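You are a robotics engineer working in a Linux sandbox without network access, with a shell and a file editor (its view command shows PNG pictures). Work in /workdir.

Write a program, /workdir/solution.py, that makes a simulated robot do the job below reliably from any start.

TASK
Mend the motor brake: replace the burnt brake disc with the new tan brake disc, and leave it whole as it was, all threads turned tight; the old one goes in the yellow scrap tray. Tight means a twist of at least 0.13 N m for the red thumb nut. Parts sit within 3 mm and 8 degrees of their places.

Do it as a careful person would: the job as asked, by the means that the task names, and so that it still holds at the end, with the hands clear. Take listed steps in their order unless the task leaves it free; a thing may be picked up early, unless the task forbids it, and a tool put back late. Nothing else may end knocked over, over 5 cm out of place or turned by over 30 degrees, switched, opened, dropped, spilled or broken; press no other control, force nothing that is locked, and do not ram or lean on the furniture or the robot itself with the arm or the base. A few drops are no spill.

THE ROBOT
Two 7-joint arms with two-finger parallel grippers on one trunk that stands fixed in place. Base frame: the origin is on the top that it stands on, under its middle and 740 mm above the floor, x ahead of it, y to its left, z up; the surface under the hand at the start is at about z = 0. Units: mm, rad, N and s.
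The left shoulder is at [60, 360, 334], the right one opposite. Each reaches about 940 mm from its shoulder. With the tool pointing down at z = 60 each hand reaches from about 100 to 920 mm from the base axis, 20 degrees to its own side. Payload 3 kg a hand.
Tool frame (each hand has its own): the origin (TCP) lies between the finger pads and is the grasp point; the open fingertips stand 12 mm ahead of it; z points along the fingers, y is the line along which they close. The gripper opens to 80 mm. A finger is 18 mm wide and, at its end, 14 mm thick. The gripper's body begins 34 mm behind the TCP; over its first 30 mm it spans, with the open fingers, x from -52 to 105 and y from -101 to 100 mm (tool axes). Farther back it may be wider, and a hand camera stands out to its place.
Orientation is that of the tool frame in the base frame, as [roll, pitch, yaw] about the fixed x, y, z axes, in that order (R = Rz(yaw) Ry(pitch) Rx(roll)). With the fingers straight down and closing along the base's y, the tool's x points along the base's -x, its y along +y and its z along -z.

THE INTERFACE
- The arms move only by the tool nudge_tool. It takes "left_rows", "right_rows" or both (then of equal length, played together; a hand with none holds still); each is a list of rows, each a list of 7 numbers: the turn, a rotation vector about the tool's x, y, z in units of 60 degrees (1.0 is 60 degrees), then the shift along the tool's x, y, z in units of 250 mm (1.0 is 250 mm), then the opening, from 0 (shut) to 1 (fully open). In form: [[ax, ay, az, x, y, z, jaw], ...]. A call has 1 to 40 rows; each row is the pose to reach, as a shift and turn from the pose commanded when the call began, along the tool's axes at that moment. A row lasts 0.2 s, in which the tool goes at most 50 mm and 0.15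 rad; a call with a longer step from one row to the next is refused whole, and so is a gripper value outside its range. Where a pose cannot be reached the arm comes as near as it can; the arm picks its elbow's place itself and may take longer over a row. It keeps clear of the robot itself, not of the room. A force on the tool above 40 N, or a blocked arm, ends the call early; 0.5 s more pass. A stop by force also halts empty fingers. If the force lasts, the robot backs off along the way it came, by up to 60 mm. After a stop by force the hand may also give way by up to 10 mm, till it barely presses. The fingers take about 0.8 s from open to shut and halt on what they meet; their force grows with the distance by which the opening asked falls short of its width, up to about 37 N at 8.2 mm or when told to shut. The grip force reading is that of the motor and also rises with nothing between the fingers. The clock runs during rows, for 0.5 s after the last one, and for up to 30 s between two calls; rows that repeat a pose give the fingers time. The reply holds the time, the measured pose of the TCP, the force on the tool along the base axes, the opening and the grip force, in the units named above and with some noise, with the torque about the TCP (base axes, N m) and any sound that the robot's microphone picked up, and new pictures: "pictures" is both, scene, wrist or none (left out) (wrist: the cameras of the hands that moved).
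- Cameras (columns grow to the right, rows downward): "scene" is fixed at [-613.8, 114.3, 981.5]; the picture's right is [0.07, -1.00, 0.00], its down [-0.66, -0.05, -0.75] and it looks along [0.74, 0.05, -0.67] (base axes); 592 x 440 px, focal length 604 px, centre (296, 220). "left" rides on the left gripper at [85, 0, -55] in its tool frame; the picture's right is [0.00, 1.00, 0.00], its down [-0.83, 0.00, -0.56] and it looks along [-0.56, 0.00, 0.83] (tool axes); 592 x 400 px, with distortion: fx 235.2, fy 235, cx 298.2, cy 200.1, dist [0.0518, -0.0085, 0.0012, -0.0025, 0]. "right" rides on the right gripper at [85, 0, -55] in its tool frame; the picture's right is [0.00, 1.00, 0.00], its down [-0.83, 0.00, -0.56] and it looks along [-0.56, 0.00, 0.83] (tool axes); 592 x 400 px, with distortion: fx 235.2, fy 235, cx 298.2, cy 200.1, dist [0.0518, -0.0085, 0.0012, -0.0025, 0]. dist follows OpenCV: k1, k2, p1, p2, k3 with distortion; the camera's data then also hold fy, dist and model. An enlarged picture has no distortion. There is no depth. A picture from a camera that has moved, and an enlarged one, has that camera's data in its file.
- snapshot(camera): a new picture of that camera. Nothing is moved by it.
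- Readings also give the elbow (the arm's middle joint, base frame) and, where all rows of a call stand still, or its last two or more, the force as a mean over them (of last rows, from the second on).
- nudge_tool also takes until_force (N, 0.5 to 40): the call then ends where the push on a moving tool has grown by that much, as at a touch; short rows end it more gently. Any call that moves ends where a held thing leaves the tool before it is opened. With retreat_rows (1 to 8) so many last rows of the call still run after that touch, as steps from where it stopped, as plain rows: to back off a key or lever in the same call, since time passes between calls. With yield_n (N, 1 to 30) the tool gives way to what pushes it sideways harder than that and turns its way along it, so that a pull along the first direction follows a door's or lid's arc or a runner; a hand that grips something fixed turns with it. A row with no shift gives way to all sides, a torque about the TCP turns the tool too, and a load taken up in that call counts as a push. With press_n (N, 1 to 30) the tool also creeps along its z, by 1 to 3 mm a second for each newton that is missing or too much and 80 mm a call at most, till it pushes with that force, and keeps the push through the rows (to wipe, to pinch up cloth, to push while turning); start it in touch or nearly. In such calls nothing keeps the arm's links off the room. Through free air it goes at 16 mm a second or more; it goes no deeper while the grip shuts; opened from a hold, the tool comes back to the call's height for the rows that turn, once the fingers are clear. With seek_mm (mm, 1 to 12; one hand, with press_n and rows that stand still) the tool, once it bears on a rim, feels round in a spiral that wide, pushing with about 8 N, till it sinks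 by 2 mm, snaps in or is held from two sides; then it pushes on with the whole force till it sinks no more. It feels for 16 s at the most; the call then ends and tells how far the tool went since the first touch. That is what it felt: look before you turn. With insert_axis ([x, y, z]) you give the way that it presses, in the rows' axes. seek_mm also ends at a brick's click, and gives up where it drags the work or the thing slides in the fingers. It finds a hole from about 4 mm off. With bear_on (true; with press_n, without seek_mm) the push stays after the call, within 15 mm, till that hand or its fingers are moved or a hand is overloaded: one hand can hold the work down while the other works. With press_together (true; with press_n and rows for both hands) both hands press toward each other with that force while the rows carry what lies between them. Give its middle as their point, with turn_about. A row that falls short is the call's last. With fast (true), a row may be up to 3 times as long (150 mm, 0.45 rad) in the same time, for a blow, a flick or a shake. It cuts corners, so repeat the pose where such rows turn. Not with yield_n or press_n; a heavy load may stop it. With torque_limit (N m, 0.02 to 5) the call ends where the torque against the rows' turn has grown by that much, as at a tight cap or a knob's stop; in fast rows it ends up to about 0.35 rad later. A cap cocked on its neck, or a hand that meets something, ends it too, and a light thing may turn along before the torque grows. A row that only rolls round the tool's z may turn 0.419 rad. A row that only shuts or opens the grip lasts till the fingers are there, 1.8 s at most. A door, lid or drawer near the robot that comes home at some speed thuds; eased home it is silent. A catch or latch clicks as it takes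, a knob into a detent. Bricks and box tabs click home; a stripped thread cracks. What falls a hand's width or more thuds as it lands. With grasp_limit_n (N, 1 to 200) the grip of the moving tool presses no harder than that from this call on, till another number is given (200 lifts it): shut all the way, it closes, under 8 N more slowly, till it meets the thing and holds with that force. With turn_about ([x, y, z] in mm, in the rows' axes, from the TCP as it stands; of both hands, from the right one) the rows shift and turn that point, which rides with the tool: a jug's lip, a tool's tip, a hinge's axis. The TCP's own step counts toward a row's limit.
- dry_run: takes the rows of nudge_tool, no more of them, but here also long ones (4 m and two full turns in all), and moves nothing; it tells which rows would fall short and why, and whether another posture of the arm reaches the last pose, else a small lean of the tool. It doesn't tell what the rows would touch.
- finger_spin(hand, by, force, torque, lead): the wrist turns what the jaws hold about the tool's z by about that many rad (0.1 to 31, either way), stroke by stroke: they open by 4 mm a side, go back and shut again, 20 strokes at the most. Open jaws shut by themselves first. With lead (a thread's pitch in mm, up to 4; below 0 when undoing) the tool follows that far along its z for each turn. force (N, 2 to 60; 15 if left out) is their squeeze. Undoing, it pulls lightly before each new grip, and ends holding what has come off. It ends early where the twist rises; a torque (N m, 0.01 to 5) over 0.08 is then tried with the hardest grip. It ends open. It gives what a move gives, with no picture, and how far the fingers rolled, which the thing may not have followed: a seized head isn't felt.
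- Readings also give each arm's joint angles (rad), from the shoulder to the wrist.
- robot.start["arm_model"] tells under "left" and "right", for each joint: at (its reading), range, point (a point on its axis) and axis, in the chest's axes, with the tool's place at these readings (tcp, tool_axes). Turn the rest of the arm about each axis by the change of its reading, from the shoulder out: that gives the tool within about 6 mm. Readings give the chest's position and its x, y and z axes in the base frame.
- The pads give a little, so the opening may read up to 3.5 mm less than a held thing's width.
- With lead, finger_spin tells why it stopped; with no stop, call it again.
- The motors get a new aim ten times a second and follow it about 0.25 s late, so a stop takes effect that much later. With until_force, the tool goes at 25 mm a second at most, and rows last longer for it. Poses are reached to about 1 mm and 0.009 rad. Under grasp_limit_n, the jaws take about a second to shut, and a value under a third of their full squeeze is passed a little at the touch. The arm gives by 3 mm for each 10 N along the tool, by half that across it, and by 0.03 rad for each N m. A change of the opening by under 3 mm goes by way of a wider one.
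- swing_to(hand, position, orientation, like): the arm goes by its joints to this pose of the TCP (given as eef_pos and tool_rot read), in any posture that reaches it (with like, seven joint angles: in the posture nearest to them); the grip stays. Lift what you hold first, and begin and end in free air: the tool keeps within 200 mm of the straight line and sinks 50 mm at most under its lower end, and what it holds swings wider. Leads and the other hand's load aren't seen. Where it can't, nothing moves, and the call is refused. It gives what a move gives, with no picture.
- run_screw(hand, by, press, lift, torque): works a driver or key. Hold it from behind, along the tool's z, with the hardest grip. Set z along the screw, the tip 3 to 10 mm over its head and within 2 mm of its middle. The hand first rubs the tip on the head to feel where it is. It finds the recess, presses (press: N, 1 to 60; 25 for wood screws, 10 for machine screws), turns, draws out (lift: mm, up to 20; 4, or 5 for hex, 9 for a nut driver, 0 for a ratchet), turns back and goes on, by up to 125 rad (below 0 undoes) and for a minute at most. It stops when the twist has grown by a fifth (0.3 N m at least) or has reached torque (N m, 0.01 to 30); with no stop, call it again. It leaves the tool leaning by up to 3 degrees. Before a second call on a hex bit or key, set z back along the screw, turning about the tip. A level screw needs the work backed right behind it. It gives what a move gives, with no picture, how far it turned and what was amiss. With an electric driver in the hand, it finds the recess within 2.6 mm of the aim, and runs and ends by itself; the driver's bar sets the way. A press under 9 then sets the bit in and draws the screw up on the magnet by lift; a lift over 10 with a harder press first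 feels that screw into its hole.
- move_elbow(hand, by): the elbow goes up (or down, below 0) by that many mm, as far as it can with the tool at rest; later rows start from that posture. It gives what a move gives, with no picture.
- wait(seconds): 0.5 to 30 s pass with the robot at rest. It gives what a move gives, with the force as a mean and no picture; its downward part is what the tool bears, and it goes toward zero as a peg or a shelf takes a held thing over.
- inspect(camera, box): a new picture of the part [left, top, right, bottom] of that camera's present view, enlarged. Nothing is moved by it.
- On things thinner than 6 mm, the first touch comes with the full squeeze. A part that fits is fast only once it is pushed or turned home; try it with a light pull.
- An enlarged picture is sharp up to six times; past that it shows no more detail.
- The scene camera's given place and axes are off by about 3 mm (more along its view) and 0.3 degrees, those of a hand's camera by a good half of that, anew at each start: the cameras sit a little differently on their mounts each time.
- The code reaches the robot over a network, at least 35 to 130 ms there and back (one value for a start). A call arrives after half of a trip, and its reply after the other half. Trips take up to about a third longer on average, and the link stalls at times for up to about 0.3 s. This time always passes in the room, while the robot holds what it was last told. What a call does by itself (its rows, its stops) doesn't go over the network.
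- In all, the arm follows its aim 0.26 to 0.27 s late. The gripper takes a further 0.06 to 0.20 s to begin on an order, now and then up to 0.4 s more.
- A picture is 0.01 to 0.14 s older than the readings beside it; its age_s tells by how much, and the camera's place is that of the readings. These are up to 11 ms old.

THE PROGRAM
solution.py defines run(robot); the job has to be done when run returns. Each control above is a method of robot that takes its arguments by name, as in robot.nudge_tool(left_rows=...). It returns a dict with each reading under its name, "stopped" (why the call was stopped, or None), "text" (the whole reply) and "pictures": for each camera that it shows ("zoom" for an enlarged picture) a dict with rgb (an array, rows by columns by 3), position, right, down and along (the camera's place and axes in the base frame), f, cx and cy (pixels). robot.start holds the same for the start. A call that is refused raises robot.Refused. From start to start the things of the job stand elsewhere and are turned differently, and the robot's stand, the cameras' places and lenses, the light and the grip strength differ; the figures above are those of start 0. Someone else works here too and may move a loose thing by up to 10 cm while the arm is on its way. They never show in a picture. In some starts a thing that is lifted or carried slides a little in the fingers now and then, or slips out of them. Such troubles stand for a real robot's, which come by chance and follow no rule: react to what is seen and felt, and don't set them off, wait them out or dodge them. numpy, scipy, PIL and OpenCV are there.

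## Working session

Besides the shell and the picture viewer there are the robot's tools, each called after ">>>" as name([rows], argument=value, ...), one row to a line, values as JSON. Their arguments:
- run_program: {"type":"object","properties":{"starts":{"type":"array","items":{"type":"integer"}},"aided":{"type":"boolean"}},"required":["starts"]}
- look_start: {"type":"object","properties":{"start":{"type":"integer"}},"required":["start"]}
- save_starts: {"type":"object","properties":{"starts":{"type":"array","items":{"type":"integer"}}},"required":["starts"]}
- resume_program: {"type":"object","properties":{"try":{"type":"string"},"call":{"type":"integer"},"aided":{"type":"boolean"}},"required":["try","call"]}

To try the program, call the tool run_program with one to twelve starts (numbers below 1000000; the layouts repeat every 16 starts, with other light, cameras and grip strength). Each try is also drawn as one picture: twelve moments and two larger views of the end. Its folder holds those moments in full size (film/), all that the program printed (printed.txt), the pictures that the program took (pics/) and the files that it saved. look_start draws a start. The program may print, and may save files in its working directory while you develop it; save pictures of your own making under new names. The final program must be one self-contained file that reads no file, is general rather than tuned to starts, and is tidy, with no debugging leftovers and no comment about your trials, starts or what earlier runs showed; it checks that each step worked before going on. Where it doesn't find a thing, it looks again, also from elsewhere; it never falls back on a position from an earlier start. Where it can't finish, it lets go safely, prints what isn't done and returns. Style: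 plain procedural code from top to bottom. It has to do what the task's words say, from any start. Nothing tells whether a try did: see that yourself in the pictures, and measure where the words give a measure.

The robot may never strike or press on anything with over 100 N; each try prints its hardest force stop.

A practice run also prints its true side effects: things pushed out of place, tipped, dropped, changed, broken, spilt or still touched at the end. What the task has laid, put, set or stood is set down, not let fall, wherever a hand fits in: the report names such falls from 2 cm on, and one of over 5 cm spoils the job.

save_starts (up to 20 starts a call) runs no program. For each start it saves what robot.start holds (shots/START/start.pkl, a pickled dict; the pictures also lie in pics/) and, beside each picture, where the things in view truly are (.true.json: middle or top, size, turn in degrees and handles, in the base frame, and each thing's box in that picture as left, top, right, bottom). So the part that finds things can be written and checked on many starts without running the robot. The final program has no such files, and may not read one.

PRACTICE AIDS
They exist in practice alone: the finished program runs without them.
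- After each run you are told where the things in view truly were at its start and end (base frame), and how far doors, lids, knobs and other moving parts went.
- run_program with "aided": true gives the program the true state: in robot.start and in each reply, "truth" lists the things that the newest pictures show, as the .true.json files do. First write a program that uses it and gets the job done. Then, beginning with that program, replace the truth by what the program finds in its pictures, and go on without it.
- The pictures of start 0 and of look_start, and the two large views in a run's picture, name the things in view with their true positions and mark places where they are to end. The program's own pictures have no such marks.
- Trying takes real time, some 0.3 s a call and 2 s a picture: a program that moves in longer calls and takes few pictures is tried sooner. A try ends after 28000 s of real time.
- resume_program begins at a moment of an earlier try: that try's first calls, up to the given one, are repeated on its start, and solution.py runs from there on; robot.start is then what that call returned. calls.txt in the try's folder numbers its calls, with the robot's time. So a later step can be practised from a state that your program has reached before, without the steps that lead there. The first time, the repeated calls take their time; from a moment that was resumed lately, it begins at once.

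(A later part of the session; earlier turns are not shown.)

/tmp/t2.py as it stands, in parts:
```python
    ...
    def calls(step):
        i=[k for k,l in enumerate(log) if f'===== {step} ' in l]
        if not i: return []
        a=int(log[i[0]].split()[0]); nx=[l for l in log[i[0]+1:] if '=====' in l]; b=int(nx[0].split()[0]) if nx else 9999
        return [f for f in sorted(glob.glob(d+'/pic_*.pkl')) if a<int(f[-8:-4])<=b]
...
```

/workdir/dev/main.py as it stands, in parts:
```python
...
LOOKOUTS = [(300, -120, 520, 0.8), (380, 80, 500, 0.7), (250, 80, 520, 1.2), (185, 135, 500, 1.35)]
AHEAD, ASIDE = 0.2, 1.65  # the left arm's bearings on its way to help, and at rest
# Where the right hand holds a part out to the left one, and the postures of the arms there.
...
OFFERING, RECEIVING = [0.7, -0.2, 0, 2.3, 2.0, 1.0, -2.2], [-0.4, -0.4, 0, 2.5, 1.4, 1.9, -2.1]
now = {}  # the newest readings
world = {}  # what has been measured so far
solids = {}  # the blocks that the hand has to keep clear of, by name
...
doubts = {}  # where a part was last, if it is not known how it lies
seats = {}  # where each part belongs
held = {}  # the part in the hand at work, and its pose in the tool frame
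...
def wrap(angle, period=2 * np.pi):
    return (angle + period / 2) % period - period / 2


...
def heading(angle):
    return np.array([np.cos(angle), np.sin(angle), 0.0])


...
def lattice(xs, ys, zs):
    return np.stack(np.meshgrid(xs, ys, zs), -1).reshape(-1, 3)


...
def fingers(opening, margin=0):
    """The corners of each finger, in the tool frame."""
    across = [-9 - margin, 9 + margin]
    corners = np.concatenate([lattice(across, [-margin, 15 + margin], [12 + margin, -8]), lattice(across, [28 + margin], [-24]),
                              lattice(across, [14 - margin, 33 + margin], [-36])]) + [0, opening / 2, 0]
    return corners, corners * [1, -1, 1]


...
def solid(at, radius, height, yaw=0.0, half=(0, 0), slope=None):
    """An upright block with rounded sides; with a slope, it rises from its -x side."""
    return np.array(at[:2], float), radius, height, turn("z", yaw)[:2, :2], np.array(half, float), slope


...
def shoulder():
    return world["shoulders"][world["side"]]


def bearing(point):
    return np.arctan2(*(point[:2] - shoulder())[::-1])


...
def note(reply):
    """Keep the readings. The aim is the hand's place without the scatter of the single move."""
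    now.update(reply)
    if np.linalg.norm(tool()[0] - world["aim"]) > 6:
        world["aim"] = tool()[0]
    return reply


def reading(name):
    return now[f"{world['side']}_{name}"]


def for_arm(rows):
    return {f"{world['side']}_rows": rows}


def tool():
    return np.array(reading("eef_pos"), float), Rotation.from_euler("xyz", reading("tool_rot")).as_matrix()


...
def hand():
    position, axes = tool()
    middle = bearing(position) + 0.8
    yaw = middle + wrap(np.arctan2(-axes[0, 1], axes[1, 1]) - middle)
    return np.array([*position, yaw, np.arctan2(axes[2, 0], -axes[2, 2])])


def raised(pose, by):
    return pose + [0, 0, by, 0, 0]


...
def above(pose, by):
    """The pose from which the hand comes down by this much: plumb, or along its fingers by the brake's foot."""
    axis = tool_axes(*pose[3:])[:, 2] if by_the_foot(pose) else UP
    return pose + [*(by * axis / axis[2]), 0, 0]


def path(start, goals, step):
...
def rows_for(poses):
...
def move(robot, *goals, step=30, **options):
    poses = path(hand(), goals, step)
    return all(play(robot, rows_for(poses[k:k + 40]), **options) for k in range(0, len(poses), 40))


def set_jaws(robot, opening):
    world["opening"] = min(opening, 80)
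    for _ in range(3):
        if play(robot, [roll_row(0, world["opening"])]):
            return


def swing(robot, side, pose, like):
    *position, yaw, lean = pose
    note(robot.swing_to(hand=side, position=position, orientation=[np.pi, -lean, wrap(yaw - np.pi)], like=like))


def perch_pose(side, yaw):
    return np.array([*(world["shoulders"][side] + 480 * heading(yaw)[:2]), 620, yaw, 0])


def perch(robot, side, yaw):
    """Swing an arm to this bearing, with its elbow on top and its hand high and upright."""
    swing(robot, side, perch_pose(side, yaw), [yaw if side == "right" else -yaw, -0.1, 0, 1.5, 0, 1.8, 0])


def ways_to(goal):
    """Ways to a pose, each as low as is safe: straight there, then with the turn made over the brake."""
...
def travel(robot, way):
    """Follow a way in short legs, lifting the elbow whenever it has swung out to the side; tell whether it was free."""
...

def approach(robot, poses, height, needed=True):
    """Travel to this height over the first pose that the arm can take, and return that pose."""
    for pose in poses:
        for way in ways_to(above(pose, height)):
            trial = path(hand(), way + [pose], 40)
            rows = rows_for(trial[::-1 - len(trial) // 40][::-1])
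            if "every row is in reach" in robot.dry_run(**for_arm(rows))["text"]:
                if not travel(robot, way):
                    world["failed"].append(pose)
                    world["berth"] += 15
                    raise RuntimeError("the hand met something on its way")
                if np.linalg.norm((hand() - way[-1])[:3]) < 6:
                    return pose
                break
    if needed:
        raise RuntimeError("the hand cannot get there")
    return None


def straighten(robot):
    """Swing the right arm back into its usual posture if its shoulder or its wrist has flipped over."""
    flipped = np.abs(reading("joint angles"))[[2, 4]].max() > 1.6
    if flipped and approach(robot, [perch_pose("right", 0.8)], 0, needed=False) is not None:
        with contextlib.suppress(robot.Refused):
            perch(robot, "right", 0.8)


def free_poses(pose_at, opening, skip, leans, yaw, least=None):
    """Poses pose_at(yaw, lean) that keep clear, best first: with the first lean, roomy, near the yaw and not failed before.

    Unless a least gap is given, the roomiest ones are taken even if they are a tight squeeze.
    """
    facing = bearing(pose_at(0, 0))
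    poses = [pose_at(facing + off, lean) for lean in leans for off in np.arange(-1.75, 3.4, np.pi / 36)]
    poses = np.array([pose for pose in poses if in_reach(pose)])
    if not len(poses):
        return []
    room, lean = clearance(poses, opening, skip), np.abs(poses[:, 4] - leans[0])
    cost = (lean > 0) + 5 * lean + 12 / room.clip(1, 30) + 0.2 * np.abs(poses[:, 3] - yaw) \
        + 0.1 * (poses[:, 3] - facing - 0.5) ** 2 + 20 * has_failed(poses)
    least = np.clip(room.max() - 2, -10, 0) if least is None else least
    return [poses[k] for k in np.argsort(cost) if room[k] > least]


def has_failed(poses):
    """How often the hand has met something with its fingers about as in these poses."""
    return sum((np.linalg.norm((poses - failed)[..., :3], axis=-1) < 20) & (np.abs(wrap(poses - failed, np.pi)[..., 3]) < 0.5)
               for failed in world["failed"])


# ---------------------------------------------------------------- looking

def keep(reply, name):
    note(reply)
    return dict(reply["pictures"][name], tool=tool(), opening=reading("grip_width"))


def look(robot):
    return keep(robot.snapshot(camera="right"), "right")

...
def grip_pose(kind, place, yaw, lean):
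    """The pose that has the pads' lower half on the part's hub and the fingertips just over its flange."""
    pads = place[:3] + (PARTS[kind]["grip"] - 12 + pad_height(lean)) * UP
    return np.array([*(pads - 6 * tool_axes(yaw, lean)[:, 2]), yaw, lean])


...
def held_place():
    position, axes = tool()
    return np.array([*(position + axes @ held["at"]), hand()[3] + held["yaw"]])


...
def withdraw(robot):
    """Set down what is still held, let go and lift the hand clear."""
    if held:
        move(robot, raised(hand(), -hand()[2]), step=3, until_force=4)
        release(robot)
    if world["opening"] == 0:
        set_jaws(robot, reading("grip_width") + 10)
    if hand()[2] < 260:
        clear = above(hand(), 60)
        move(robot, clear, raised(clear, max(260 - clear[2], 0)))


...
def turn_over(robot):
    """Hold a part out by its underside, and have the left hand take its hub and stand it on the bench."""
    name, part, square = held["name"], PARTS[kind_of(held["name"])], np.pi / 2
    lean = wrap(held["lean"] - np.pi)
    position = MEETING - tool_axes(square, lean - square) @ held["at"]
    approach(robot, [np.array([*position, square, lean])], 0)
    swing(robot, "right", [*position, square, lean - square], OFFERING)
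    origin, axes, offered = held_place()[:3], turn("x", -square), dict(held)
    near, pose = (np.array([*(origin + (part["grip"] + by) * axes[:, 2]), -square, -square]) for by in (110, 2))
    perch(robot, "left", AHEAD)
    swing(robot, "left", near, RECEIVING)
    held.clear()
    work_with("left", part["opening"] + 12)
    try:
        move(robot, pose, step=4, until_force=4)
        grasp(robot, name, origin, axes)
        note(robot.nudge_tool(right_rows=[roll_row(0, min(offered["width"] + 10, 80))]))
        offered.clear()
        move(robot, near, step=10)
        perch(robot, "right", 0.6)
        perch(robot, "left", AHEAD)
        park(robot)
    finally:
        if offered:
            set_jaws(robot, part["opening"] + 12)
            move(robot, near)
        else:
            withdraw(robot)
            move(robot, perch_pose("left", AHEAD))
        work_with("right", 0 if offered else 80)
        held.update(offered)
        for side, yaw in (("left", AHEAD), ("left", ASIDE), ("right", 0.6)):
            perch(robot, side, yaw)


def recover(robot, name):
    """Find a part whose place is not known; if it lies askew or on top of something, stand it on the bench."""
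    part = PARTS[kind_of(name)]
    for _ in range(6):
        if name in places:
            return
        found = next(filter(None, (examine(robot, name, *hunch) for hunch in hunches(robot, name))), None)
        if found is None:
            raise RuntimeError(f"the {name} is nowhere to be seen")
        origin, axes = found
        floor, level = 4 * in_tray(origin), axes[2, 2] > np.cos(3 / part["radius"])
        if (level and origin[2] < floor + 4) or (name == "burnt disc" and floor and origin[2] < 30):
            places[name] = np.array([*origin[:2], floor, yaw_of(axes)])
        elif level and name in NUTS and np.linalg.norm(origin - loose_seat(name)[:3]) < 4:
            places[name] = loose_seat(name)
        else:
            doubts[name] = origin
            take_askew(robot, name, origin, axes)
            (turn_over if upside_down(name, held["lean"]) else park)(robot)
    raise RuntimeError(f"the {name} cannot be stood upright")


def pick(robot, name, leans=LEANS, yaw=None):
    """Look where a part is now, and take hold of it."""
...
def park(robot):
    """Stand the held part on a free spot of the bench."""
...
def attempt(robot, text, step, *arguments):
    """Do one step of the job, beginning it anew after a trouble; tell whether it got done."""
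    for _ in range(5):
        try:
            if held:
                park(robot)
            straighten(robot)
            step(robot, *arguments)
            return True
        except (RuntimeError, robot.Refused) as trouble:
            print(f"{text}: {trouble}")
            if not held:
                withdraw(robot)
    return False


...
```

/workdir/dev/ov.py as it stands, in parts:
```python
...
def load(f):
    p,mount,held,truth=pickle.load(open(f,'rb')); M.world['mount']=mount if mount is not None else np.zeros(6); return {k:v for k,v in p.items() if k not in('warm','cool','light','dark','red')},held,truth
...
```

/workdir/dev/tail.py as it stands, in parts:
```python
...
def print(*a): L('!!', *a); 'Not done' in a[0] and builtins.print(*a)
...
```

```bash
cd /workdir; cp solution.py dev/clean_v7.py; cat dev/main.py > solution.py; cat >> solution.py <<'EOF'

def run(robot):
    np.set_printoptions(precision=2, suppress=True, linewidth=200)
    world.update(side="right", aim=np.zeros(3), mount=np.zeros(6), opening=27, berth=14, occupied=[], failed=[])
    world["shoulders"] = dict(left=np.array([60., 360]), right=np.array([60., -360]))
    note(robot.start); world['aim'] = tool()[0]
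    print(robot.start['text'])
    print(hand())
    at = np.array([323, 53, 0, 0.])
    for lean in (0, 0.06, -0.06):
        for yaw in (0.2, 1.0, 1.6, 2.4):
            pose = grip_pose('nut', at, yaw, lean)
            way = [np.array([*hand()[:2], 100, *hand()[3:]]), np.array([*pose[:2], 100, *pose[3:]]), pose]
            trial = path(hand(), way, 40)
            print(lean, yaw, len(trial), robot.dry_run(**for_arm(rows_for(trial)))['text'])
EOF
```

```text
(no output)
```

>>> resume_program(try="043_start128", call=403)

```text
start 128: the program ran to its end; ended at 694 s after 12 calls; force stops 0; side effects: none; picture: runs/044_start128/film.png
truly, at the start (base frame, mm): tan brake disc middle [360.0, 115.0, 10.0], turned -164.0 degrees; brake cover middle [293.0, 187.0, 112.0], turned -135.0 degrees; brk scrap top [202.0, -4.0, 4.0], turned -135.0 degrees; leaflet middle [612.0, 23.0, 133.0], turned -130.0 degrees; wing nut middle [356.0, -16.0, 10.0], turned -147.0 degrees
truly, at the end (base frame, mm): tan brake disc middle [294.0, 188.0, 88.0], turned -135.0 degrees; pressure plate middle [302.0, 179.0, 95.0], turned -135.0 degrees; red thumb nut middle [323.0, 53.0, 7.0], turned -174.0 degrees; red thumb nut middle [368.0, 304.0, 7.0], turned 22.0 degrees; red thumb nut middle [439.0, 97.0, 7.0], turned 146.0 degrees; code wheel middle [404.0, 36.0, 9.0], turned 173.0 degrees; brake cover middle [521.0, 224.0, 40.0], turned -135.0 degrees; burnt brake disc middle [203.0, 0.0, 14.0], turned -123.0 degrees; brk scrap top [202.0, -4.0, 4.0], turned -135.0 degrees; wing nut middle [356.0, -16.0, 10.0], turned -147.0 degrees; yellow scrap tray middle [202.0, -4.0, 15.0], turned -135.0 degrees; leaflet middle [612.0, 23.0, 133.0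], turned -130.0 degrees
.0, 0.0], [0.0, 0.0, 1.0]]
[322.2   49.8   46.3    1.26  -0.36]
0 0.2 14 right hand would fall short: row 5, 6, 7, 8, 9, 10, 11, 12, 13, 14 (row 5: joint 6, 7 at its end (1 is at the shoulder); short by 1.0 mm and 0.087 rad; another posture of the arm reaches the last pose)
0 1.0 9 right hand would fall short: row 4, 5, 6, 7, 8, 9 (row 4: joint 6, 7 at its end (1 is at the shoulder); short by 2.0 mm and 0.07 rad; another posture of the arm reaches the last pose)
0 1.6 9 right hand would fall short: row 5, 6, 7, 8, 9 (row 5: joint 6, 7 at its end (1 is at the shoulder); short by 3.0 mm and 0.14 rad; another posture of the arm reaches the last pose)
0 2.4 15 right hand would fall short: row 7, 8, 9, 10, 11, 12, 13, 14, 15 (row 7: joint 3, 6 at its end (1 is at the shoulder); short by 3.0 mm and 0.122 rad; another posture of the arm reaches the last pose)
0.06 0.2 14 right hand would fall short: row 5, 6, 7, 8, 9, 10, 11, 12, 13, 14 (row 5: joint 6, 7 at its end (1 is at the shoulder); short by 2.0 mm and 0.122 rad; another posture of the arm reaches the last pose)
0.06 1.0 9 right hand would fall short: row 4, 5, 6, 7, 8, 9 (row 4: joint 6, 7 at its end (1 is at the shoulder); short by 1.0 mm and 0.087 rad; another posture of the arm reaches the last pose)
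0.06 1.6 10 right hand would fall short: row 5, 6, 7, 8, 9, 10 (row 5: joint 6, 7 at its end (1 is at the shoulder); short by 2.0 mm and 0.105 rad; another posture of the arm reaches the last pose)
0.06 2.4 15 right hand would fall short: row 6, 7, 8, 9, 10, 11, 12, 13, 14, 15 (row 6: joint 3, 6 at its end (1 is at the shoulder); short by 1.0 mm and 0.052 rad; another posture of the arm reaches the last pose)
-0.06 0.2 14 right hand would fall short: row 5, 6, 7, 8, 9, 10, 11, 12, 13, 14 (row 5: joint 6, 7 at its end (1 is at the shoulder); short by 1.0 mm and 0.07 rad; another posture of the arm reaches the last pose)
-0.06 1.0 9 right hand would fall short: row 5, 6, 7, 8, 9 (row 5: joint 6, 7 at its end (1 is at the shoulder); short by 3.0 mm and 0.122 rad; another posture of the arm reaches the last pose)
-0.06 1.6 9 right hand would fall short: row 5, 6, 7, 8 (row 5: joint 6, 7 at its end (1 is at the shoulder); short by 1.0 mm and 0.087 rad; another posture of the arm reaches the last pose)
-0.06 2.4 15 right hand would fall short: row 7, 8, 9, 10, 11, 12, 13, 14, 15 (row 7: joint 3, 6 at its end (1 is at the shoulder); short by 2.0 mm and 0.105 rad; another posture of the arm reaches the last pose)
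```

```bash
cd /workdir; head -30 runs/044_start128/printed.txt | cut -c1-400; cat dev/fk.py | head -60
```

```text
time: 693.3
left_eef_pos: [22.2, 838.1, 620.0]
left_tool_rot: [3.138, -0.003, -1.494]
left_contact_force: [0.1, 0.0, 0.3]
left_mean force: [-0.14, -0.29, 0.55]
left_wrist_torque: [-0.03, 0.02, -0.02]
left_grip_width: 80.5
left_grip_force: 0.0
left_joint angles: [-1.62, -0.14, -0.024, 1.477, -0.007, 1.806, 0.002]
left_elbow: [57.2, 393.6, 659.2]
right_eef_pos: [322.2, 49.8, 46.3]
right_tool_rot: [-3.14, 0.356, -1.881]
right_contact_force: [0.5, 0.5, -0.9]
right_mean force: [-0.08, -0.07, -0.17]
right_wrist_torque: [0.01, 0.0, 0.04]
right_grip_width: 26.7
right_grip_force: 0.1
right_joint angles: [-1.99, -0.538, 2.745, 2.384, -1.337, -0.351, 0.96]
right_elbow: [182.1, -164.9, 567.3]
right joints allow a turn about the tool's z of: [1.222, -4.712]
chest position: [0.1, 0.1, 334.0]
chest axes: [[1.0, 0.0, 0.0], [0.0, 1.0, 0.0], [0.0, 0.0, 1.0]]
[322.2   49.8   46.3    1.26  -0.36]
0 0.2 14 right hand would fall short: row 5, 6, 7, 8, 9, 10, 11, 12, 13, 14 (row 5: joint 6, 7 at its end (1 is at the shoulder); short by 1.0 mm and 0.087 rad; another posture of the arm reaches the last pose)
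0 1.0 9 right hand would fall short: row 4, 5, 6, 7, 8, 9 (row 4: joint 6, 7 at its end (1 is at the shoulder); short by 2.0 mm and 0.07 rad; another posture of the arm reaches the last pose)
0 1.6 9 right hand would fall short: row 5, 6, 7, 8, 9 (row 5: joint 6, 7 at its end (1 is at the shoulder); short by 3.0 mm and 0.14 rad; another posture of the arm reaches the last pose)
0 2.4 15 right hand would fall short: row 7, 8, 9, 10, 11, 12, 13, 14, 15 (row 7: joint 3, 6 at its end (1 is at the shoulder); short by 3.0 mm and 0.122 rad; another posture of the arm reaches the last pose)
0.06 0.2 14 right hand would fall short: row 5, 6, 7, 8, 9, 10, 11, 12, 13, 14 (row 5: joint 6, 7 at its end (1 is at the shoulder); short by 2.0 mm and 0.122 rad; another posture of the arm reaches the last pose)
0.06 1.0 9 right hand would fall short: row 4, 5, 6, 7, 8, 9 (row 4: joint 6, 7 at its end (1 is at the shoulder); short by 1.0 mm and 0.087 rad; another posture of the arm reaches the last pose)
0.06 1.6 10 right hand would fall short: row 5, 6, 7, 8, 9, 10 (row 5: joint 6, 7 at its end (1 is at the shoulder); short by 2.0 mm and 0.105 rad; another posture of the arm reaches the last pose)
import sys,glob; sys.path.insert(0,'/workdir/dev')
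from ov import *
from scipy.spatial.transform import Rotation as R
from scipy.optimize import least_squares
d=pickle.load(open(sorted(glob.glob('/workdir/shots/*/start.pkl'))[0],'rb'))
def fk(side,q):
    m=d['arm_model'][side]; Rm=np.eye(3); t=np.zeros(3); pts=[]
    for a,p,dq in zip(np.array(m['axis']),np.array(m['point']),np.array(q)-m['at']):
        pts.append(Rm@p+t+[0,0,334]); r=R.from_rotvec(a/np.linalg.norm(a)*dq).as_matrix(); t=t+Rm@(p-r@p); Rm=Rm@r
    return Rm@np.array(m['tcp'])+t+[0,0,334], Rm@np.array(m['tool_axes']).T, pts
def ik(side,pose,q0):
    def f(q):
        p,a,_=fk(side,q); return np.r_[p-pose[:3],200*R.from_matrix(a.T@M.tool_axes(*pose[3:])).as_rotvec(),20*q[2]]
    r=least_squares(f,q0); return r.x,r.cost
if __name__=='__main__':
    print(fk('right',d['right_joint angles'])[:2],d['right_eef_pos'])
    for side,pose,up in(('right',[420,90,480,np.pi/2,-np.pi/2],[.9,0,0,1.6,0,1.5,-.6]),('right',[486,90,480,np.pi/2,-np.pi/2],[.9,0,0,1.6,0,1.5,-.6]),('right',[354,90,480,np.pi/2,-np.pi/2],[.9,0,0,1.6,0,1.5,-.6]),('left',[420,280,480,-np.pi/2,-np.pi/2],[-.2,0,0,1.6,0,1.5,0]),('left',[420,110,480,-np.pi/2,-np.pi/2],[-.2,0,0,1.6,0,1.5,0])):
        for q5 in(-1.5,1.5):
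            q0=np.array(up); q0[4]=q5; q,c=ik(side,np.array(pose),q0); print(side,pose[:3],q,round(c,1),fk(side,q)[2][3].round())
```

```bash
cd /workdir; python3 - <<EOF
import itertools,json,glob,numpy as np
rows=[l.split() for l in open('runs/043_start143/calls.txt')]
out=[]
for k,g in itertools.groupby(rows,key=lambda r:r[3]):
    g=list(g)
    if 225<int(g[0][0])<1100: out.append(f"{g[0][0]}@{float(g[0][1]):.0f}:{k[:4]}x{len(g)}")
print(' '.join(out))
fs=sorted(glob.glob('runs/043_start143/pics/*.json'),key=lambda f:int(f.split('/')[-1].split('_')[0]))
for f in fs[10:40]:
    j=json.load(open(f)); print(f.split('/')[-1], np.round(j['position']), np.round(j['along'],2), round(j['f']))
import pickle
d=pickle.load(open(sorted(glob.glob('/workdir/shots/*/start.pkl'))[0],'rb'))
print(d['arm_model']['right']['range'])
EOF
for s in 129 130 131 132 133 134 136 138 140 141; do echo $s $(grep -c dry_run runs/043_start$s/calls.txt) $(wc -l < runs/043_start$s/calls.txt) $(grep -c swing runs/043_start$s/calls.txt); done
```

```text
228@450:dry_x1 229@452:nudgx3 232@454:inspx1 233@454:dry_x1 234@456:nudgx2 236@457:inspx1 237@457:dry_x1 238@459:nudgx2 240@460:inspx1 241@462:nudgx1 242@463:dry_x1 243@464:nudgx3 246@470:dry_x1 247@472:nudgx3 250@474:snapx1 251@477:nudgx6 257@484:inspx1 258@485:nudgx1 259@486:dry_x1 260@488:nudgx3 263@491:dry_x2 265@493:nudgx5 270@499:inspx1 271@500:dry_x2 273@501:nudgx7 280@512:movex1 281@512:inspx1 282@513:dry_x1 283@514:nudgx5 288@520:inspx1 289@525:nudgx1 290@525:dry_x1 291@527:nudgx5 296@534:dry_x86 382@563:nudgx6 388@573:movex1 389@574:nudgx6 395@582:dry_x57 452@602:nudgx1 453@602:inspx1 454@606:nudgx2 456@607:dry_x1 457@609:nudgx6 463@616:dry_x1 464@618:nudgx2 466@620:inspx1 467@621:nudgx1 468@622:dry_x27 495@629:nudgx1 496@630:movex1 497@632:nudgx1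 498@634:movex1 499@635:nudgx2 501@636:inspx1 502@637:dry_x3 505@639:nudgx3 508@642:inspx1 509@645:nudgx1 510@646:dry_x1 511@649:nudgx3 514@654:dry_x1 515@656:nudgx1 516@658:movex1 517@660:nudgx5 522@664:dry_x1 523@667:nudgx4 527@673:inspx1 528@673:dry_x2 530@675:nudgx8 538@688:movex1 539@689:nudgx2 541@690:inspx1 542@691:dry_x3 545@692:nudgx3 548@696:inspx1 549@700:nudgx1 550@701:dry_x121 671@724:nudgx3 674@730:dry_x1 675@731:nudgx6 681@738:dry_x1 682@740:nudgx4 686@744:inspx1 687@745:dry_x2 689@746:nudgx1 690@748:movex1 691@750:nudgx9 700@763:inspx1 701@763:dry_x3 704@765:nudgx3 707@768:inspx1 708@772:nudgx1 709@773:dry_x13 722@778:nudgx1 723@778:dry_x1 724@780:nudgx1 725@780:dry_x2 727@780:nudgx2 729@782:dry_x27 756@789:nudgx1 757@790:movex1 758@792:nudgx1 759@794:movex1 760@795:nudgx1 761@795:inspx1 762@796:dry_x3 765@798:nudgx3 768@801:inspx1 769@804:nudgx1 770@805:dry_x13 783@810:nudgx1 784@810:dry_x1 785@813:nudgx1 786@813:dry_x1 787@814:nudgx3 790@819:dry_x1 791@820:nudgx1 792@822:movex1 793@824:nudgx5 798@829:dry_x1 799@832:nudgx3 802@837:movex1 803@837:inspx1 804@837:dry_x2 806@839:nudgx10 816@853:inspx1 817@853:dry_x3 820@855:nudgx3 823@858:inspx1 824@863:nudgx1 825@863:dry_x121 946@887:nudgx3 949@893:dry_x1 950@894:nudgx6 956@901:dry_x1 957@902:nudgx3 960@908:movex1 961@909:nudgx1 962@909:inspx1 963@909:dry_x2 965@911:nudgx8 973@924:movex1 974@925:nudgx2 976@926:inspx1 977@926:dry_x3 980@928:nudgx3 983@931:inspx1 984@936:nudgx1 985@937:dry_x121
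055_zoom.json [277.  51. 215.] [-0.35  0.44 -0.83] 379
060_zoom.json [195.  66. 324.] [ 0.28  0.49 -0.82] 580
066_zoom.json [155. 130. 230.] [ 0.55 -0.09 -0.83] 388
268_zoom.json [242. 108. 235.] [-0.49  0.27 -0.83] 1264
272_zoom.json [229.  98. 233.] [-0.15  0.54 -0.83] 1252
276_zoom.json [215.  99. 233.] [ 0.29  0.49 -0.83] 1252
287_right.json [ 151. -138.  225.] [-0.09  0.33 -0.94] 235
294_zoom.json [ 152. -139.  161.] [-0.1   0.34 -0.94] 731
308_zoom.json [170. 196. 266.] [ 0.17  0.11 -0.98] 952
319_zoom.json [310. 236. 222.] [-0.69 -0.18 -0.7 ] 952
327_zoom.json [ 77.  87. 222.] [ 0.46  0.55 -0.7 ] 944
494_zoom.json [174. 277. 142.] [ 0.42  0.29 -0.86] 702
508_zoom.json [242. 329. 136.] [ 0.42  0.38 -0.82] 687
543_zoom.json [438. 329. 221.] [-0.66  0.28 -0.7 ] 952
551_zoom.json [261. 248. 221.] [ 0.21  0.68 -0.7 ] 946
571_zoom.json [304. 386. 266.] [ 0.18 -0.08 -0.98] 952
585_zoom.json [439. 331. 220.] [-0.66  0.27 -0.7 ] 946
592_zoom.json [262. 247. 221.] [ 0.21  0.69 -0.7 ] 952
731_zoom.json [304. 385. 266.] [ 0.18 -0.07 -0.98] 952
746_zoom.json [438. 330. 222.] [-0.66  0.27 -0.7 ] 952
753_zoom.json [261. 248. 221.] [ 0.21  0.68 -0.7 ] 944
808_zoom.json [440. 329. 226.] [-0.66  0.27 -0.7 ] 953
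815_zoom.json [267. 247. 225.] [ 0.19  0.69 -0.7 ] 944
851_zoom.json [305. 386. 266.] [ 0.18 -0.08 -0.98] 944
864_zoom.json [439. 332. 221.] [-0.66  0.27 -0.7 ] 944
871_zoom.json [262. 247. 221.] [ 0.21  0.68 -0.7 ] 953
1011_zoom.json [305. 387. 266.] [ 0.18 -0.08 -0.98] 953
1026_zoom.json [441. 331. 222.] [-0.66  0.27 -0.7 ] 953
1033_zoom.json [263. 248. 221.] [ 0.21  0.68 -0.7 ] 952
1170_zoom.json [306. 387. 270.] [ 0.18 -0.07 -0.98] 952
[[-2.86234, 2.86234], [-1.72788, 1.72788], [-2.86234, 2.86234], [0.10472, 3.03687], [-2.86234, 2.86234], [-0.57596, 3.12414], [-3.64774, 2.07694]]
129 74 656 9
130 47 595 1
131 83 698 1
132 157 846 2
133 44 554 2
134 152 900 1
136 44 568 1
138 50 579 1
140 46 577 2
141 65 665 1
```

```bash
cd /workdir; cat runs/0[34]*/log.txt | grep ' dry ' | sed -E 's/^ *[0-9]+ +[0-9.]+ //; s/row [0-9, ]+//g; s/[0-9]+\.[0-9]*//g' | cut -c1-80 | sort | uniq -c | sort -rn | head -20; cat runs/0[34]*/log.txt | grep -o "'q', (\[[^]]*\]" | python3 -c "
import sys,re,numpy as np
q=np.array([[float(x) for x in re.findall(r'-?\d+\.?\d*',l.split('[')[1])] for l in sys.stdin if l.count(',')>=7])
print(q.shape); 
for p in (0,0.5,2,10,50,90,98,99.5,100): print(p,np.percentile(q,p,axis=0).round(1))
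print((np.abs(q[:,2])>1.6).mean(),(np.abs(q[:,4])>1.6).mean(),(q[:,5]<0.1).mean())
"
```

```text
    627 dry (: the arm would meet the other arm; short by  mm and 
    359 dry (: the arm would meet the other arm; short by  mm and  
    303 dry (: the arm would meet the robot's body; short by  mm and  rad; 
    297 dry (: the arm would meet the other arm; short by 
    283 dry (: the arm would meet the other arm; short by  mm 
    275 dry (: the arm would meet the other arm; short by  mm and
    234 dry 
    194 dry (: the arm would meet the robot's body; short by  mm and  rad; another 
    186 dry (: the arm would meet the robot's body; short by  mm and  r
    154 dry (: the arm would meet the robot's body; short by  mm and 
    137 dry (: the arm would meet the other arm; short by  mm and  rad; no 
    127 dry (: the arm would meet the other arm; short by  mm and 0
    123 dry (: the arm would meet the other arm; s
    108 dry (: the arm would meet the robot's body; short by  mm and 0
    102 dry (: the arm would meet the other arm; short by  mm and  rad; another pos
    101 dry (: the arm would meet the other arm; short by  mm and  rad;
    101 dry (: the arm would meet the other arm; short by  mm a
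     96 dry (: the arm would meet the robot's body; short by  
     94 dry (: the arm would meet the other arm; short
     77 dry (: the arm would meet the other arm; short by  
(4121, 7)
0 [-2.  -1.3 -1.2  0.7 -2.8 -0.6 -3.3]
0.5 [-1.7 -0.7 -0.6  0.8 -1.2 -0.2 -2.9]
2 [-1.3 -0.4 -0.4  1.  -0.9  0.2 -2.7]
10 [ 0.3 -0.2  0.   1.3 -0.4  0.4 -1.8]
50 [ 0.8  0.3  0.4  2.2 -0.1  0.8 -0.2]
90 [1.2 0.7 0.8 2.7 0.2 2.  0.7]
98 [1.5 1.1 2.4 2.9 0.5 2.1 1.4]
99.5 [1.8 1.3 2.7 2.9 0.8 2.1 1.7]
100 [2.6 1.4 2.9 2.9 2.  2.2 2.1]
0.038097549138558603 0.003397233681145353 0.008493084202863382
```

```bash
cd /workdir; python3 - <<'EOF'
s=open('dev/main.py').read()
def rep(a,b):
    global s
    assert s.count(a)==1,(s.count(a),a)
    s=s.replace(a,b)
i=s.index('def approach(robot'); j=s.index('def free_poses(')
s=s[:i]+'''def straighten(robot):
    """Lift the hand and swing the arm back into its usual posture if a joint has flipped over; tell whether it did."""
    _, _, upper_arm, _, forearm, wrist, _ = reading("joint angles")
    if max(abs(upper_arm), abs(forearm)) < 1.6 and wrist > 0.05:
        return False
    if rise(robot, 450):
        with contextlib.suppress(robot.Refused):
            perch(robot, world["side"], AHEAD[world["side"]])
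            return True
    return False


def rise(robot, z):
    """Lift the hand clear of the work and up to this height; tell whether it got there."""
    if hand()[2] < z - 30:
        clear = above(hand(), 60)
        move(robot, clear, raised(clear, max(z - clear[2], 0)))
    return hand()[2] > z - 30


def open_way(robot, pose, height):
    """The first way to this height over a pose from which the arm can go on down to it, or None."""
    for way in ways_to(above(pose, height)):
        trial = path(hand(), way + [pose], 40)
        rows = rows_for(trial[::-1 - len(trial) // 40][::-1])
        if "every row is in reach" in robot.dry_run(**for_arm(rows))["text"]:
            return way
    return None


def approach(robot, poses, height, needed=True):
    """Travel to this height over the first pose that the arm can take, and return that pose."""
    if not held:
        straighten(robot)
    for pose in poses:
        way = open_way(robot, pose, height)
        if way is None and straighten(robot):
            way = open_way(robot, pose, height)
        if way is not None:
            if not travel(robot, way):
                world["failed"].append(pose)
                world["berth"] += 15
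                raise RuntimeError("the hand met something on its way")
            if np.linalg.norm((hand() - way[-1])[:3]) < 6:
                return pose
    if needed:
        raise RuntimeError("the hand cannot get there")
    return None


'''+s[j:]
rep('''AHEAD, ASIDE = 0.2, 1.65  # the left arm's bearings on its way to help, and at rest''',
'''AHEAD = dict(left=0.2, right=0.6)  # the bearings at which the arms are held high between moves
ASIDE = 1.65  # the left arm's bearing at rest''')
rep('''    perch(robot, "left", AHEAD)
    swing(robot, "left", near, RECEIVING)''','''    perch(robot, "left", AHEAD["left"])
    swing(robot, "left", near, RECEIVING)''')
rep('''        perch(robot, "right", 0.6)
        perch(robot, "left", AHEAD)
''','''        for side in ("right", "left"):
            perch(robot, side, AHEAD[side])
''')
rep('perch_pose("left", AHEAD))','perch_pose("left", AHEAD["left"]))')
rep('''(("left", AHEAD), ("left", ASIDE), ("right", 0.6))''','''(("left", AHEAD["left"]), ("left", ASIDE), ("right", AHEAD["right"]))''')
rep('''    if hand()[2] < 260:
        clear = above(hand(), 60)
        move(robot, clear, raised(clear, max(260 - clear[2], 0)))
''','''    rise(robot, 260)
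''')
rep('''            straighten(robot)
            step(robot''','''            step(robot''')
rep('''            doubts[name] = origin
            take_askew''','''            doubts[name] = origin
            if axes[2, 2] > 0.8:  # it rests on something, so it must not be set down here again
                world["occupied"].append(origin[:2])
            take_askew''')
rep('''    for _ in range(3):
        pick(robot, name, yaw=yaw)
        if abs(held["lean"]) < 0.04:
            return
        park(robot)''','''    for parked in range(3):
        pick(robot, name, yaw=yaw)
        if abs(held["lean"]) < 0.04:
            return
        if parked:
            world["occupied"].append(held_place()[:2])
        park(robot)''')
open('dev/main.py','w').write(s)
EOF
grep -n 'AHEAD' dev/main.py; cat dev/main.py > solution.py; cat >> solution.py <<'EOF'

def run(robot):
    np.set_printoptions(precision=2, suppress=True, linewidth=200)
    world.update(side="right", aim=np.zeros(3), mount=np.zeros(6), opening=27, berth=14, occupied=[], failed=[])
    world["shoulders"] = dict(left=np.array([60., 360]), right=np.array([60., -360]))
    seats['cover'] = np.array([293, 187, 72, 0.]); solids['brake'] = [solid((293, 187), 72, 125)]; solids['leaflet'] = [solid((612, 23), 14, 275, np.radians(-40), (96, 207), slope=1.8)]
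    note(robot.start); world['aim'] = tool()[0]
    print(hand(), reading('joint angles'))
    print(rise(robot, 450), hand(), reading('joint angles'), now['stopped'])
    print(straighten(robot), hand(), reading('joint angles'), now['stopped'])
    at = np.array([323, 53, 0, 0.])
    print(approach(robot, [grip_pose('nut', at, 1.26, 0)], 60), hand(), reading('joint angles'))
EOF
```

```text
30:AHEAD = dict(left=0.2, right=0.6)  # the bearings at which the arms are held high between moves
703:            perch(robot, world["side"], AHEAD[world["side"]])
991:    perch(robot, "left", AHEAD["left"])
1002:            perch(robot, side, AHEAD[side])
1010:            move(robot, perch_pose("left", AHEAD["left"]))
1013:        for side, yaw in (("left", AHEAD["left"]), ("left", ASIDE), ("right", AHEAD["right"])):
```

>>> resume_program(try="043_start128", call=403)

```text
start 128: the program crashed; ended at 698 s after 6 calls; force stops 0; side effects: none; picture: runs/045_start128/film.png
truly, at the start (base frame, mm): tan brake disc middle [360.0, 115.0, 10.0], turned -164.0 degrees; brake cover middle [293.0, 187.0, 112.0], turned -135.0 degrees; brk scrap top [202.0, -4.0, 4.0], turned -135.0 degrees; leaflet middle [612.0, 23.0, 133.0], turned -130.0 degrees; wing nut middle [356.0, -16.0, 10.0], turned -147.0 degrees
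truly, at the end (base frame, mm): tan brake disc middle [294.0, 188.0, 88.0], turned -135.0 degrees; pressure plate middle [302.0, 179.0, 95.0], turned -135.0 degrees; red thumb nut middle [323.0, 53.0, 7.0], turned -174.0 degrees; red thumb nut middle [368.0, 304.0, 7.0], turned 22.0 degrees; red thumb nut middle [439.0, 97.0, 7.0], turned 146.0 degrees; code wheel middle [404.0, 36.0, 9.0], turned 173.0 degrees; brake cover middle [521.0, 224.0, 40.0], turned -135.0 degrees; burnt brake disc middle [203.0, 0.0, 14.0], turned -123.0 degrees; brk scrap top [202.0, -4.0, 4.0], turned -135.0 degrees; wing nut middle [356.0, -16.0, 10.0], turned -147.0 degrees; yellow scrap tray middle [202.0, -4.0, 15.0], turned -135.0 degrees; leaflet middle [612.0, 23.0, 133.0], turned -130.0 degrees
[322.2   49.8   46.3    1.26  -0.36] [-1.99, -0.538, 2.745, 2.384, -1.337, -0.351, 0.96]
False [322.4   50.   193.1    1.26  -0.36] [-1.548, -0.344, 2.309, 2.136, -2.337, -0.571, 2.07] None
False [322.1   49.   200.8    1.26  -0.37] [-1.525, -0.323, 2.288, 2.14, -2.354, -0.569, 2.082] None
Traceback (most recent call last):
  File "solution.py", line 1502, in run
    print(approach(robot, [grip_pose('nut', at, 1.26, 0)], 60), hand(), reading('joint angles'))
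          ~~~~~~~~^^^^^^^^^^^^^^^^^^^^^^^^^^^^^^^^^^^^^^^^^^^^
  File "solution.py", line 742, in approach
    raise RuntimeError("the hand cannot get there")
RuntimeError: the hand cannot get there
```

```bash
cd /workdir; python3 - <<'EOF'
s=open('dev/main.py').read()
i=s.index('def straighten(robot'); j=s.index('def open_way(')
s=s[:i]+'''def rise(robot, z):
    """Lift the hand clear of the work, and on up to this height as far as the arm goes."""
    if hand()[2] < z:
        clear = above(hand(), 60)
        move(robot, clear, raised(clear, max(z - clear[2], 0)))


def tip_up(robot, z):
    """Lift the hand to this height by tipping the whole arm about its shoulder, which spares the wrist's joints."""
    (position, axes), pivot = tool(), np.append(shoulder(), now["chest position"][2])
    start, end = np.arcsin((np.array([position[2], z]) - pivot[2]) / np.linalg.norm(position - pivot))
    tip = Rotation.from_rotvec((end - start) * heading(bearing(position) - np.pi / 2))
    note(robot.swing_to(hand=world["side"], position=list(pivot + tip.apply(position - pivot)), like=reading("joint angles"),
                        orientation=list((tip * Rotation.from_matrix(axes)).as_euler("xyz"))))


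def straighten(robot):
    """Lift the hand and swing the arm back into its usual posture if a joint has flipped over; tell whether it did."""
    _, _, upper_arm, _, forearm, wrist, _ = reading("joint angles")
    if max(abs(upper_arm), abs(forearm)) < 1.6 and wrist > 0.05:
        return False
    rise(robot, 400)
    with contextlib.suppress(robot.Refused):
        if hand()[2] < 380:
            tip_up(robot, 450)
        perch(robot, world["side"], AHEAD[world["side"]])
        return True
    return False


'''+s[j:]
open('dev/main.py','w').write(s)
EOF
cat dev/main.py > solution.py; cat > dev/t_flip.py <<'EOF'

_note = note
def note(r):
    _note(r); print(round(r['time'],1), r['right_eef_pos'], np.round(r['right_tool_rot'],2), np.round(r['right_joint angles'],2), r['right_elbow'], r['stopped']); return r
def run(robot):
    np.set_printoptions(precision=2, suppress=True, linewidth=200)
    world.update(side="right", aim=np.zeros(3), mount=np.zeros(6), opening=27, berth=14, occupied=[], failed=[])
    world["shoulders"] = dict(left=np.array([60., 360]), right=np.array([60., -360]))
    seats['cover'] = np.array([293, 187, 72, 0.]); solids['brake'] = [solid((293, 187), 72, 125)]; solids['leaflet'] = [solid((612, 23), 14, 275, np.radians(-40), (96, 207), slope=1.8)]
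    note(robot.start); world['aim'] = tool()[0]
    print(straighten(robot))
    at = np.array([323, 53, 0, 0.])
    print(approach(robot, [grip_pose('nut', at, 1.26, 0)], 60))
EOF
cat dev/t_flip.py >> solution.py
```

```text
(no output)
```

>>> resume_program(try="043_start128", call=403)

```text
start 128: the program ran to its end; ended at 711 s after 9 calls; force stops 0; side effects: none; picture: runs/046_start128/film.png
truly, at the start (base frame, mm): tan brake disc middle [360.0, 115.0, 10.0], turned -164.0 degrees; brake cover middle [293.0, 187.0, 112.0], turned -135.0 degrees; brk scrap top [202.0, -4.0, 4.0], turned -135.0 degrees; leaflet middle [612.0, 23.0, 133.0], turned -130.0 degrees; wing nut middle [356.0, -16.0, 10.0], turned -147.0 degrees
truly, at the end (base frame, mm): tan brake disc middle [294.0, 188.0, 88.0], turned -135.0 degrees; pressure plate middle [302.0, 179.0, 95.0], turned -135.0 degrees; red thumb nut middle [323.0, 53.0, 7.0], turned -174.0 degrees; red thumb nut middle [368.0, 304.0, 7.0], turned 22.0 degrees; red thumb nut middle [439.0, 97.0, 7.0], turned 146.0 degrees; code wheel middle [404.0, 36.0, 9.0], turned 173.0 degrees; brake cover middle [521.0, 224.0, 40.0], turned -135.0 degrees; burnt brake disc middle [203.0, 0.0, 14.0], turned -123.0 degrees; brk scrap top [202.0, -4.0, 4.0], turned -135.0 degrees; wing nut middle [356.0, -16.0, 10.0], turned -147.0 degrees; yellow scrap tray middle [202.0, -4.0, 15.0], turned -135.0 degrees; leaflet middle [612.0, 23.0, 133.0], turned -130.0 degrees
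693.3 [322.2, 49.8, 46.3] [-3.14  0.36 -1.88] [-1.99 -0.54  2.74  2.38 -1.34 -0.35  0.96] [182.1, -164.9, 567.3] None
695.3 [322.3, 49.7, 193.9] [ 3.14  0.36 -1.88] [-1.54 -0.34  2.31  2.14 -2.34 -0.57  2.07] [118.3, -198.5, 614.6] None
698.5 [325.6, 54.8, 450.0] [-2.96  0.85 -1.77] [-1.54  0.65  2.48  2.6  -0.78  0.27  0.26] [113.7, -498.5, 625.4] None
703.4 [456.0, -88.7, 620.2] [-3.14 -0.   -2.54] [ 0.56 -0.14  0.04  1.48  0.    1.81  0.  ] [91.1, -340.3, 658.6] None
True
705.1 [428.1, -59.0, 511.8] [-3.14 -0.   -2.4 ] [ 0.59 -0.26  0.08  1.89  0.02  1.51 -0.07] [54.4, -353.9, 661.9] None
706.7 [393.4, -20.9, 375.3] [-3.14  0.   -2.23] [ 0.64 -0.25  0.14  2.23  0.04  1.16 -0.14] [53.1, -350.1, 658.1] None
708.3 [357.8, 16.4, 239.7] [ 3.14  0.   -2.06] [ 0.69 -0.08  0.21  2.42  0.03  0.79 -0.21] [92.8, -309.5, 654.3] None
709.9 [321.9, 52.9, 105.1] [ 3.14 -0.   -1.88] [ 0.81  0.25  0.18  2.43 -0.09  0.47 -0.19] [158.3, -234.1, 620.9] None
711.0 [322.9, 53.8, 74.8] [-3.14  0.   -1.88] [ 0.83  0.34  0.16  2.42 -0.14  0.39 -0.15] [172.8, -215.8, 606.0] None
[323.    53.    14.5    1.26   0.  ]
```

```bash
cd /workdir; python3 - <<'EOF'
s=open('dev/main.py').read()
def rep(a,b):
    global s
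    assert s.count(a)==1,(s.count(a),a)
    s=s.replace(a,b)
rep('''        if way is None and straighten(robot):
            way = open_way(robot, pose, height)
''','')
i=s.index('def straighten(robot'); j=s.index('def open_way(')
s=s[:i]+'''def straighten(robot):
    """Lift the hand and swing the arm back into its usual posture if its shoulder or its wrist has flipped over."""
    _, _, upper_arm, _, forearm, wrist, _ = reading("joint angles")
    if max(abs(upper_arm), abs(forearm)) > 1.6 or wrist < 0.05:
        rise(robot, 400)
        with contextlib.suppress(robot.Refused):
            if hand()[2] < 380:
                tip_up(robot, 450)
            perch(robot, world["side"], AHEAD[world["side"]])


'''+s[j:]
rep('''            if held:
                park(robot)
            step(''','''            if held:
                straighten(robot)
                park(robot)
            step(''')
rep('''    note(robot.swing_to(hand=world["side"], position=list(pivot + tip.apply(position - pivot)), like=reading("joint angles"),
                        orientation=list((tip * Rotation.from_matrix(axes)).as_euler("xyz"))))
''','''    position, angles = pivot + tip.apply(position - pivot), (tip * Rotation.from_matrix(axes)).as_euler("xyz")
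    note(robot.swing_to(hand=world["side"], position=list(position), orientation=list(angles), like=reading("joint angles")))
''')
open('dev/main.py','w').write(s)
EOF
sed -n 690,750p dev/main.py; python3 -m pyflakes dev/main.py; awk 'length>125{print FILENAME": "FNR": "length}' dev/main.py; cp dev/main.py dev/main_v8.py; python3 dev/build.py clean
```

```text
            misses = np.linalg.norm((poses[k - 1:k + leg] - hand()) * [1, 1, 1, 200, 200], axis=1)
            move(robot, *poses[k - 1:k + misses.argmin()][::-1])
            return False
    return True


def rise(robot, z):
    """Lift the hand clear of the work, and on up to this height as far as the arm goes."""
    if hand()[2] < z:
        clear = above(hand(), 60)
        move(robot, clear, raised(clear, max(z - clear[2], 0)))


def tip_up(robot, z):
    """Lift the hand to this height by tipping the whole arm about its shoulder, which spares the wrist's joints."""
    (position, axes), pivot = tool(), np.append(shoulder(), now["chest position"][2])
    start, end = np.arcsin((np.array([position[2], z]) - pivot[2]) / np.linalg.norm(position - pivot))
    tip = Rotation.from_rotvec((end - start) * heading(bearing(position) - np.pi / 2))
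    position, angles = pivot + tip.apply(position - pivot), (tip * Rotation.from_matrix(axes)).as_euler("xyz")
    note(robot.swing_to(hand=world["side"], position=list(position), orientation=list(angles), like=reading("joint angles")))


def straighten(robot):
    """Lift the hand and swing the arm back into its usual posture if its shoulder or its wrist has flipped over."""
    _, _, upper_arm, _, forearm, wrist, _ = reading("joint angles")
    if max(abs(upper_arm), abs(forearm)) > 1.6 or wrist < 0.05:
        rise(robot, 400)
        with contextlib.suppress(robot.Refused):
            if hand()[2] < 380:
                tip_up(robot, 450)
            perch(robot, world["side"], AHEAD[world["side"]])


def open_way(robot, pose, height):
    """The first way to this height over a pose from which the arm can go on down to it, or None."""
    for way in ways_to(above(pose, height)):
        trial = path(hand(), way + [pose], 40)
        rows = rows_for(trial[::-1 - len(trial) // 40][::-1])
        if "every row is in reach" in robot.dry_run(**for_arm(rows))["text"]:
            return way
    return None


def approach(robot, poses, height, needed=True):
    """Travel to this height over the first pose that the arm can take, and return that pose."""
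    if not held:
        straighten(robot)
    for pose in poses:
        way = open_way(robot, pose, height)
        if way is not None:
            if not travel(robot, way):
                world["failed"].append(pose)
                world["berth"] += 15
                raise RuntimeError("the hand met something on its way")
            if np.linalg.norm((hand() - way[-1])[:3]) < 6:
                return pose
    if needed:
        raise RuntimeError("the hand cannot get there")
    return None


dev/main.py: 128: 128
dev/main.py: 770: 126
69115
python3.13: No module named pyflakes
```

```bash
cd /workdir; python3 - <<'EOF'
s=open('dev/main.py').read()
def rep(a,b):
    global s
    assert s.count(a)==1,(s.count(a),a)
    s=s.replace(a,b)
rep('''    corners = np.concatenate([lattice(across, [-margin, 15 + margin], [12 + margin, -8]), lattice(across, [28 + margin], [-24]),
                              lattice(across, [14 - margin, 33 + margin], [-36])]) + [0, opening / 2, 0]
''','''    levels = [([-margin, 15 + margin], [12 + margin, -8]), ([28 + margin], [-24]), ([14 - margin, 33 + margin], [-36])]
    corners = np.concatenate([lattice(across, *level) for level in levels]) + [0, opening / 2, 0]
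''')
rep('''    return sum((np.linalg.norm((poses - failed)[..., :3], axis=-1) < 20) & (np.abs(wrap(poses - failed, np.pi)[..., 3]) < 0.5)
               for failed in world["failed"])''','''    offsets = [poses - failed for failed in world["failed"]]
    return sum((np.linalg.norm(off[..., :3], axis=-1) < 20) & (np.abs(wrap(off[..., 3], np.pi)) < 0.5) for off in offsets)''')
open('dev/main.py','w').write(s)
EOF
python3 - <<'EOF'
import importlib.util,numpy as np
def load(p):
    sp=importlib.util.spec_from_file_location('m',p); m=importlib.util.module_from_spec(sp); sp.loader.exec_module(m); return m
a,b=load('/workdir/dev/main.py'),load('/workdir/dev/main_v7.py')
print(np.allclose(a.fingers(30,2),b.fingers(30,2)))
P=np.random.rand(50,5)*[30,30,30,6,1]
for m in(a,b): m.world['failed']=[P[0],P[3]]
print((a.has_failed(P)==b.has_failed(P)).all(), a.has_failed(P[0]), b.has_failed(P[0]))
EOF
cp dev/main.py dev/main_v8.py; python3 dev/build.py clean
```

```text
True
True 1 1
69110
```

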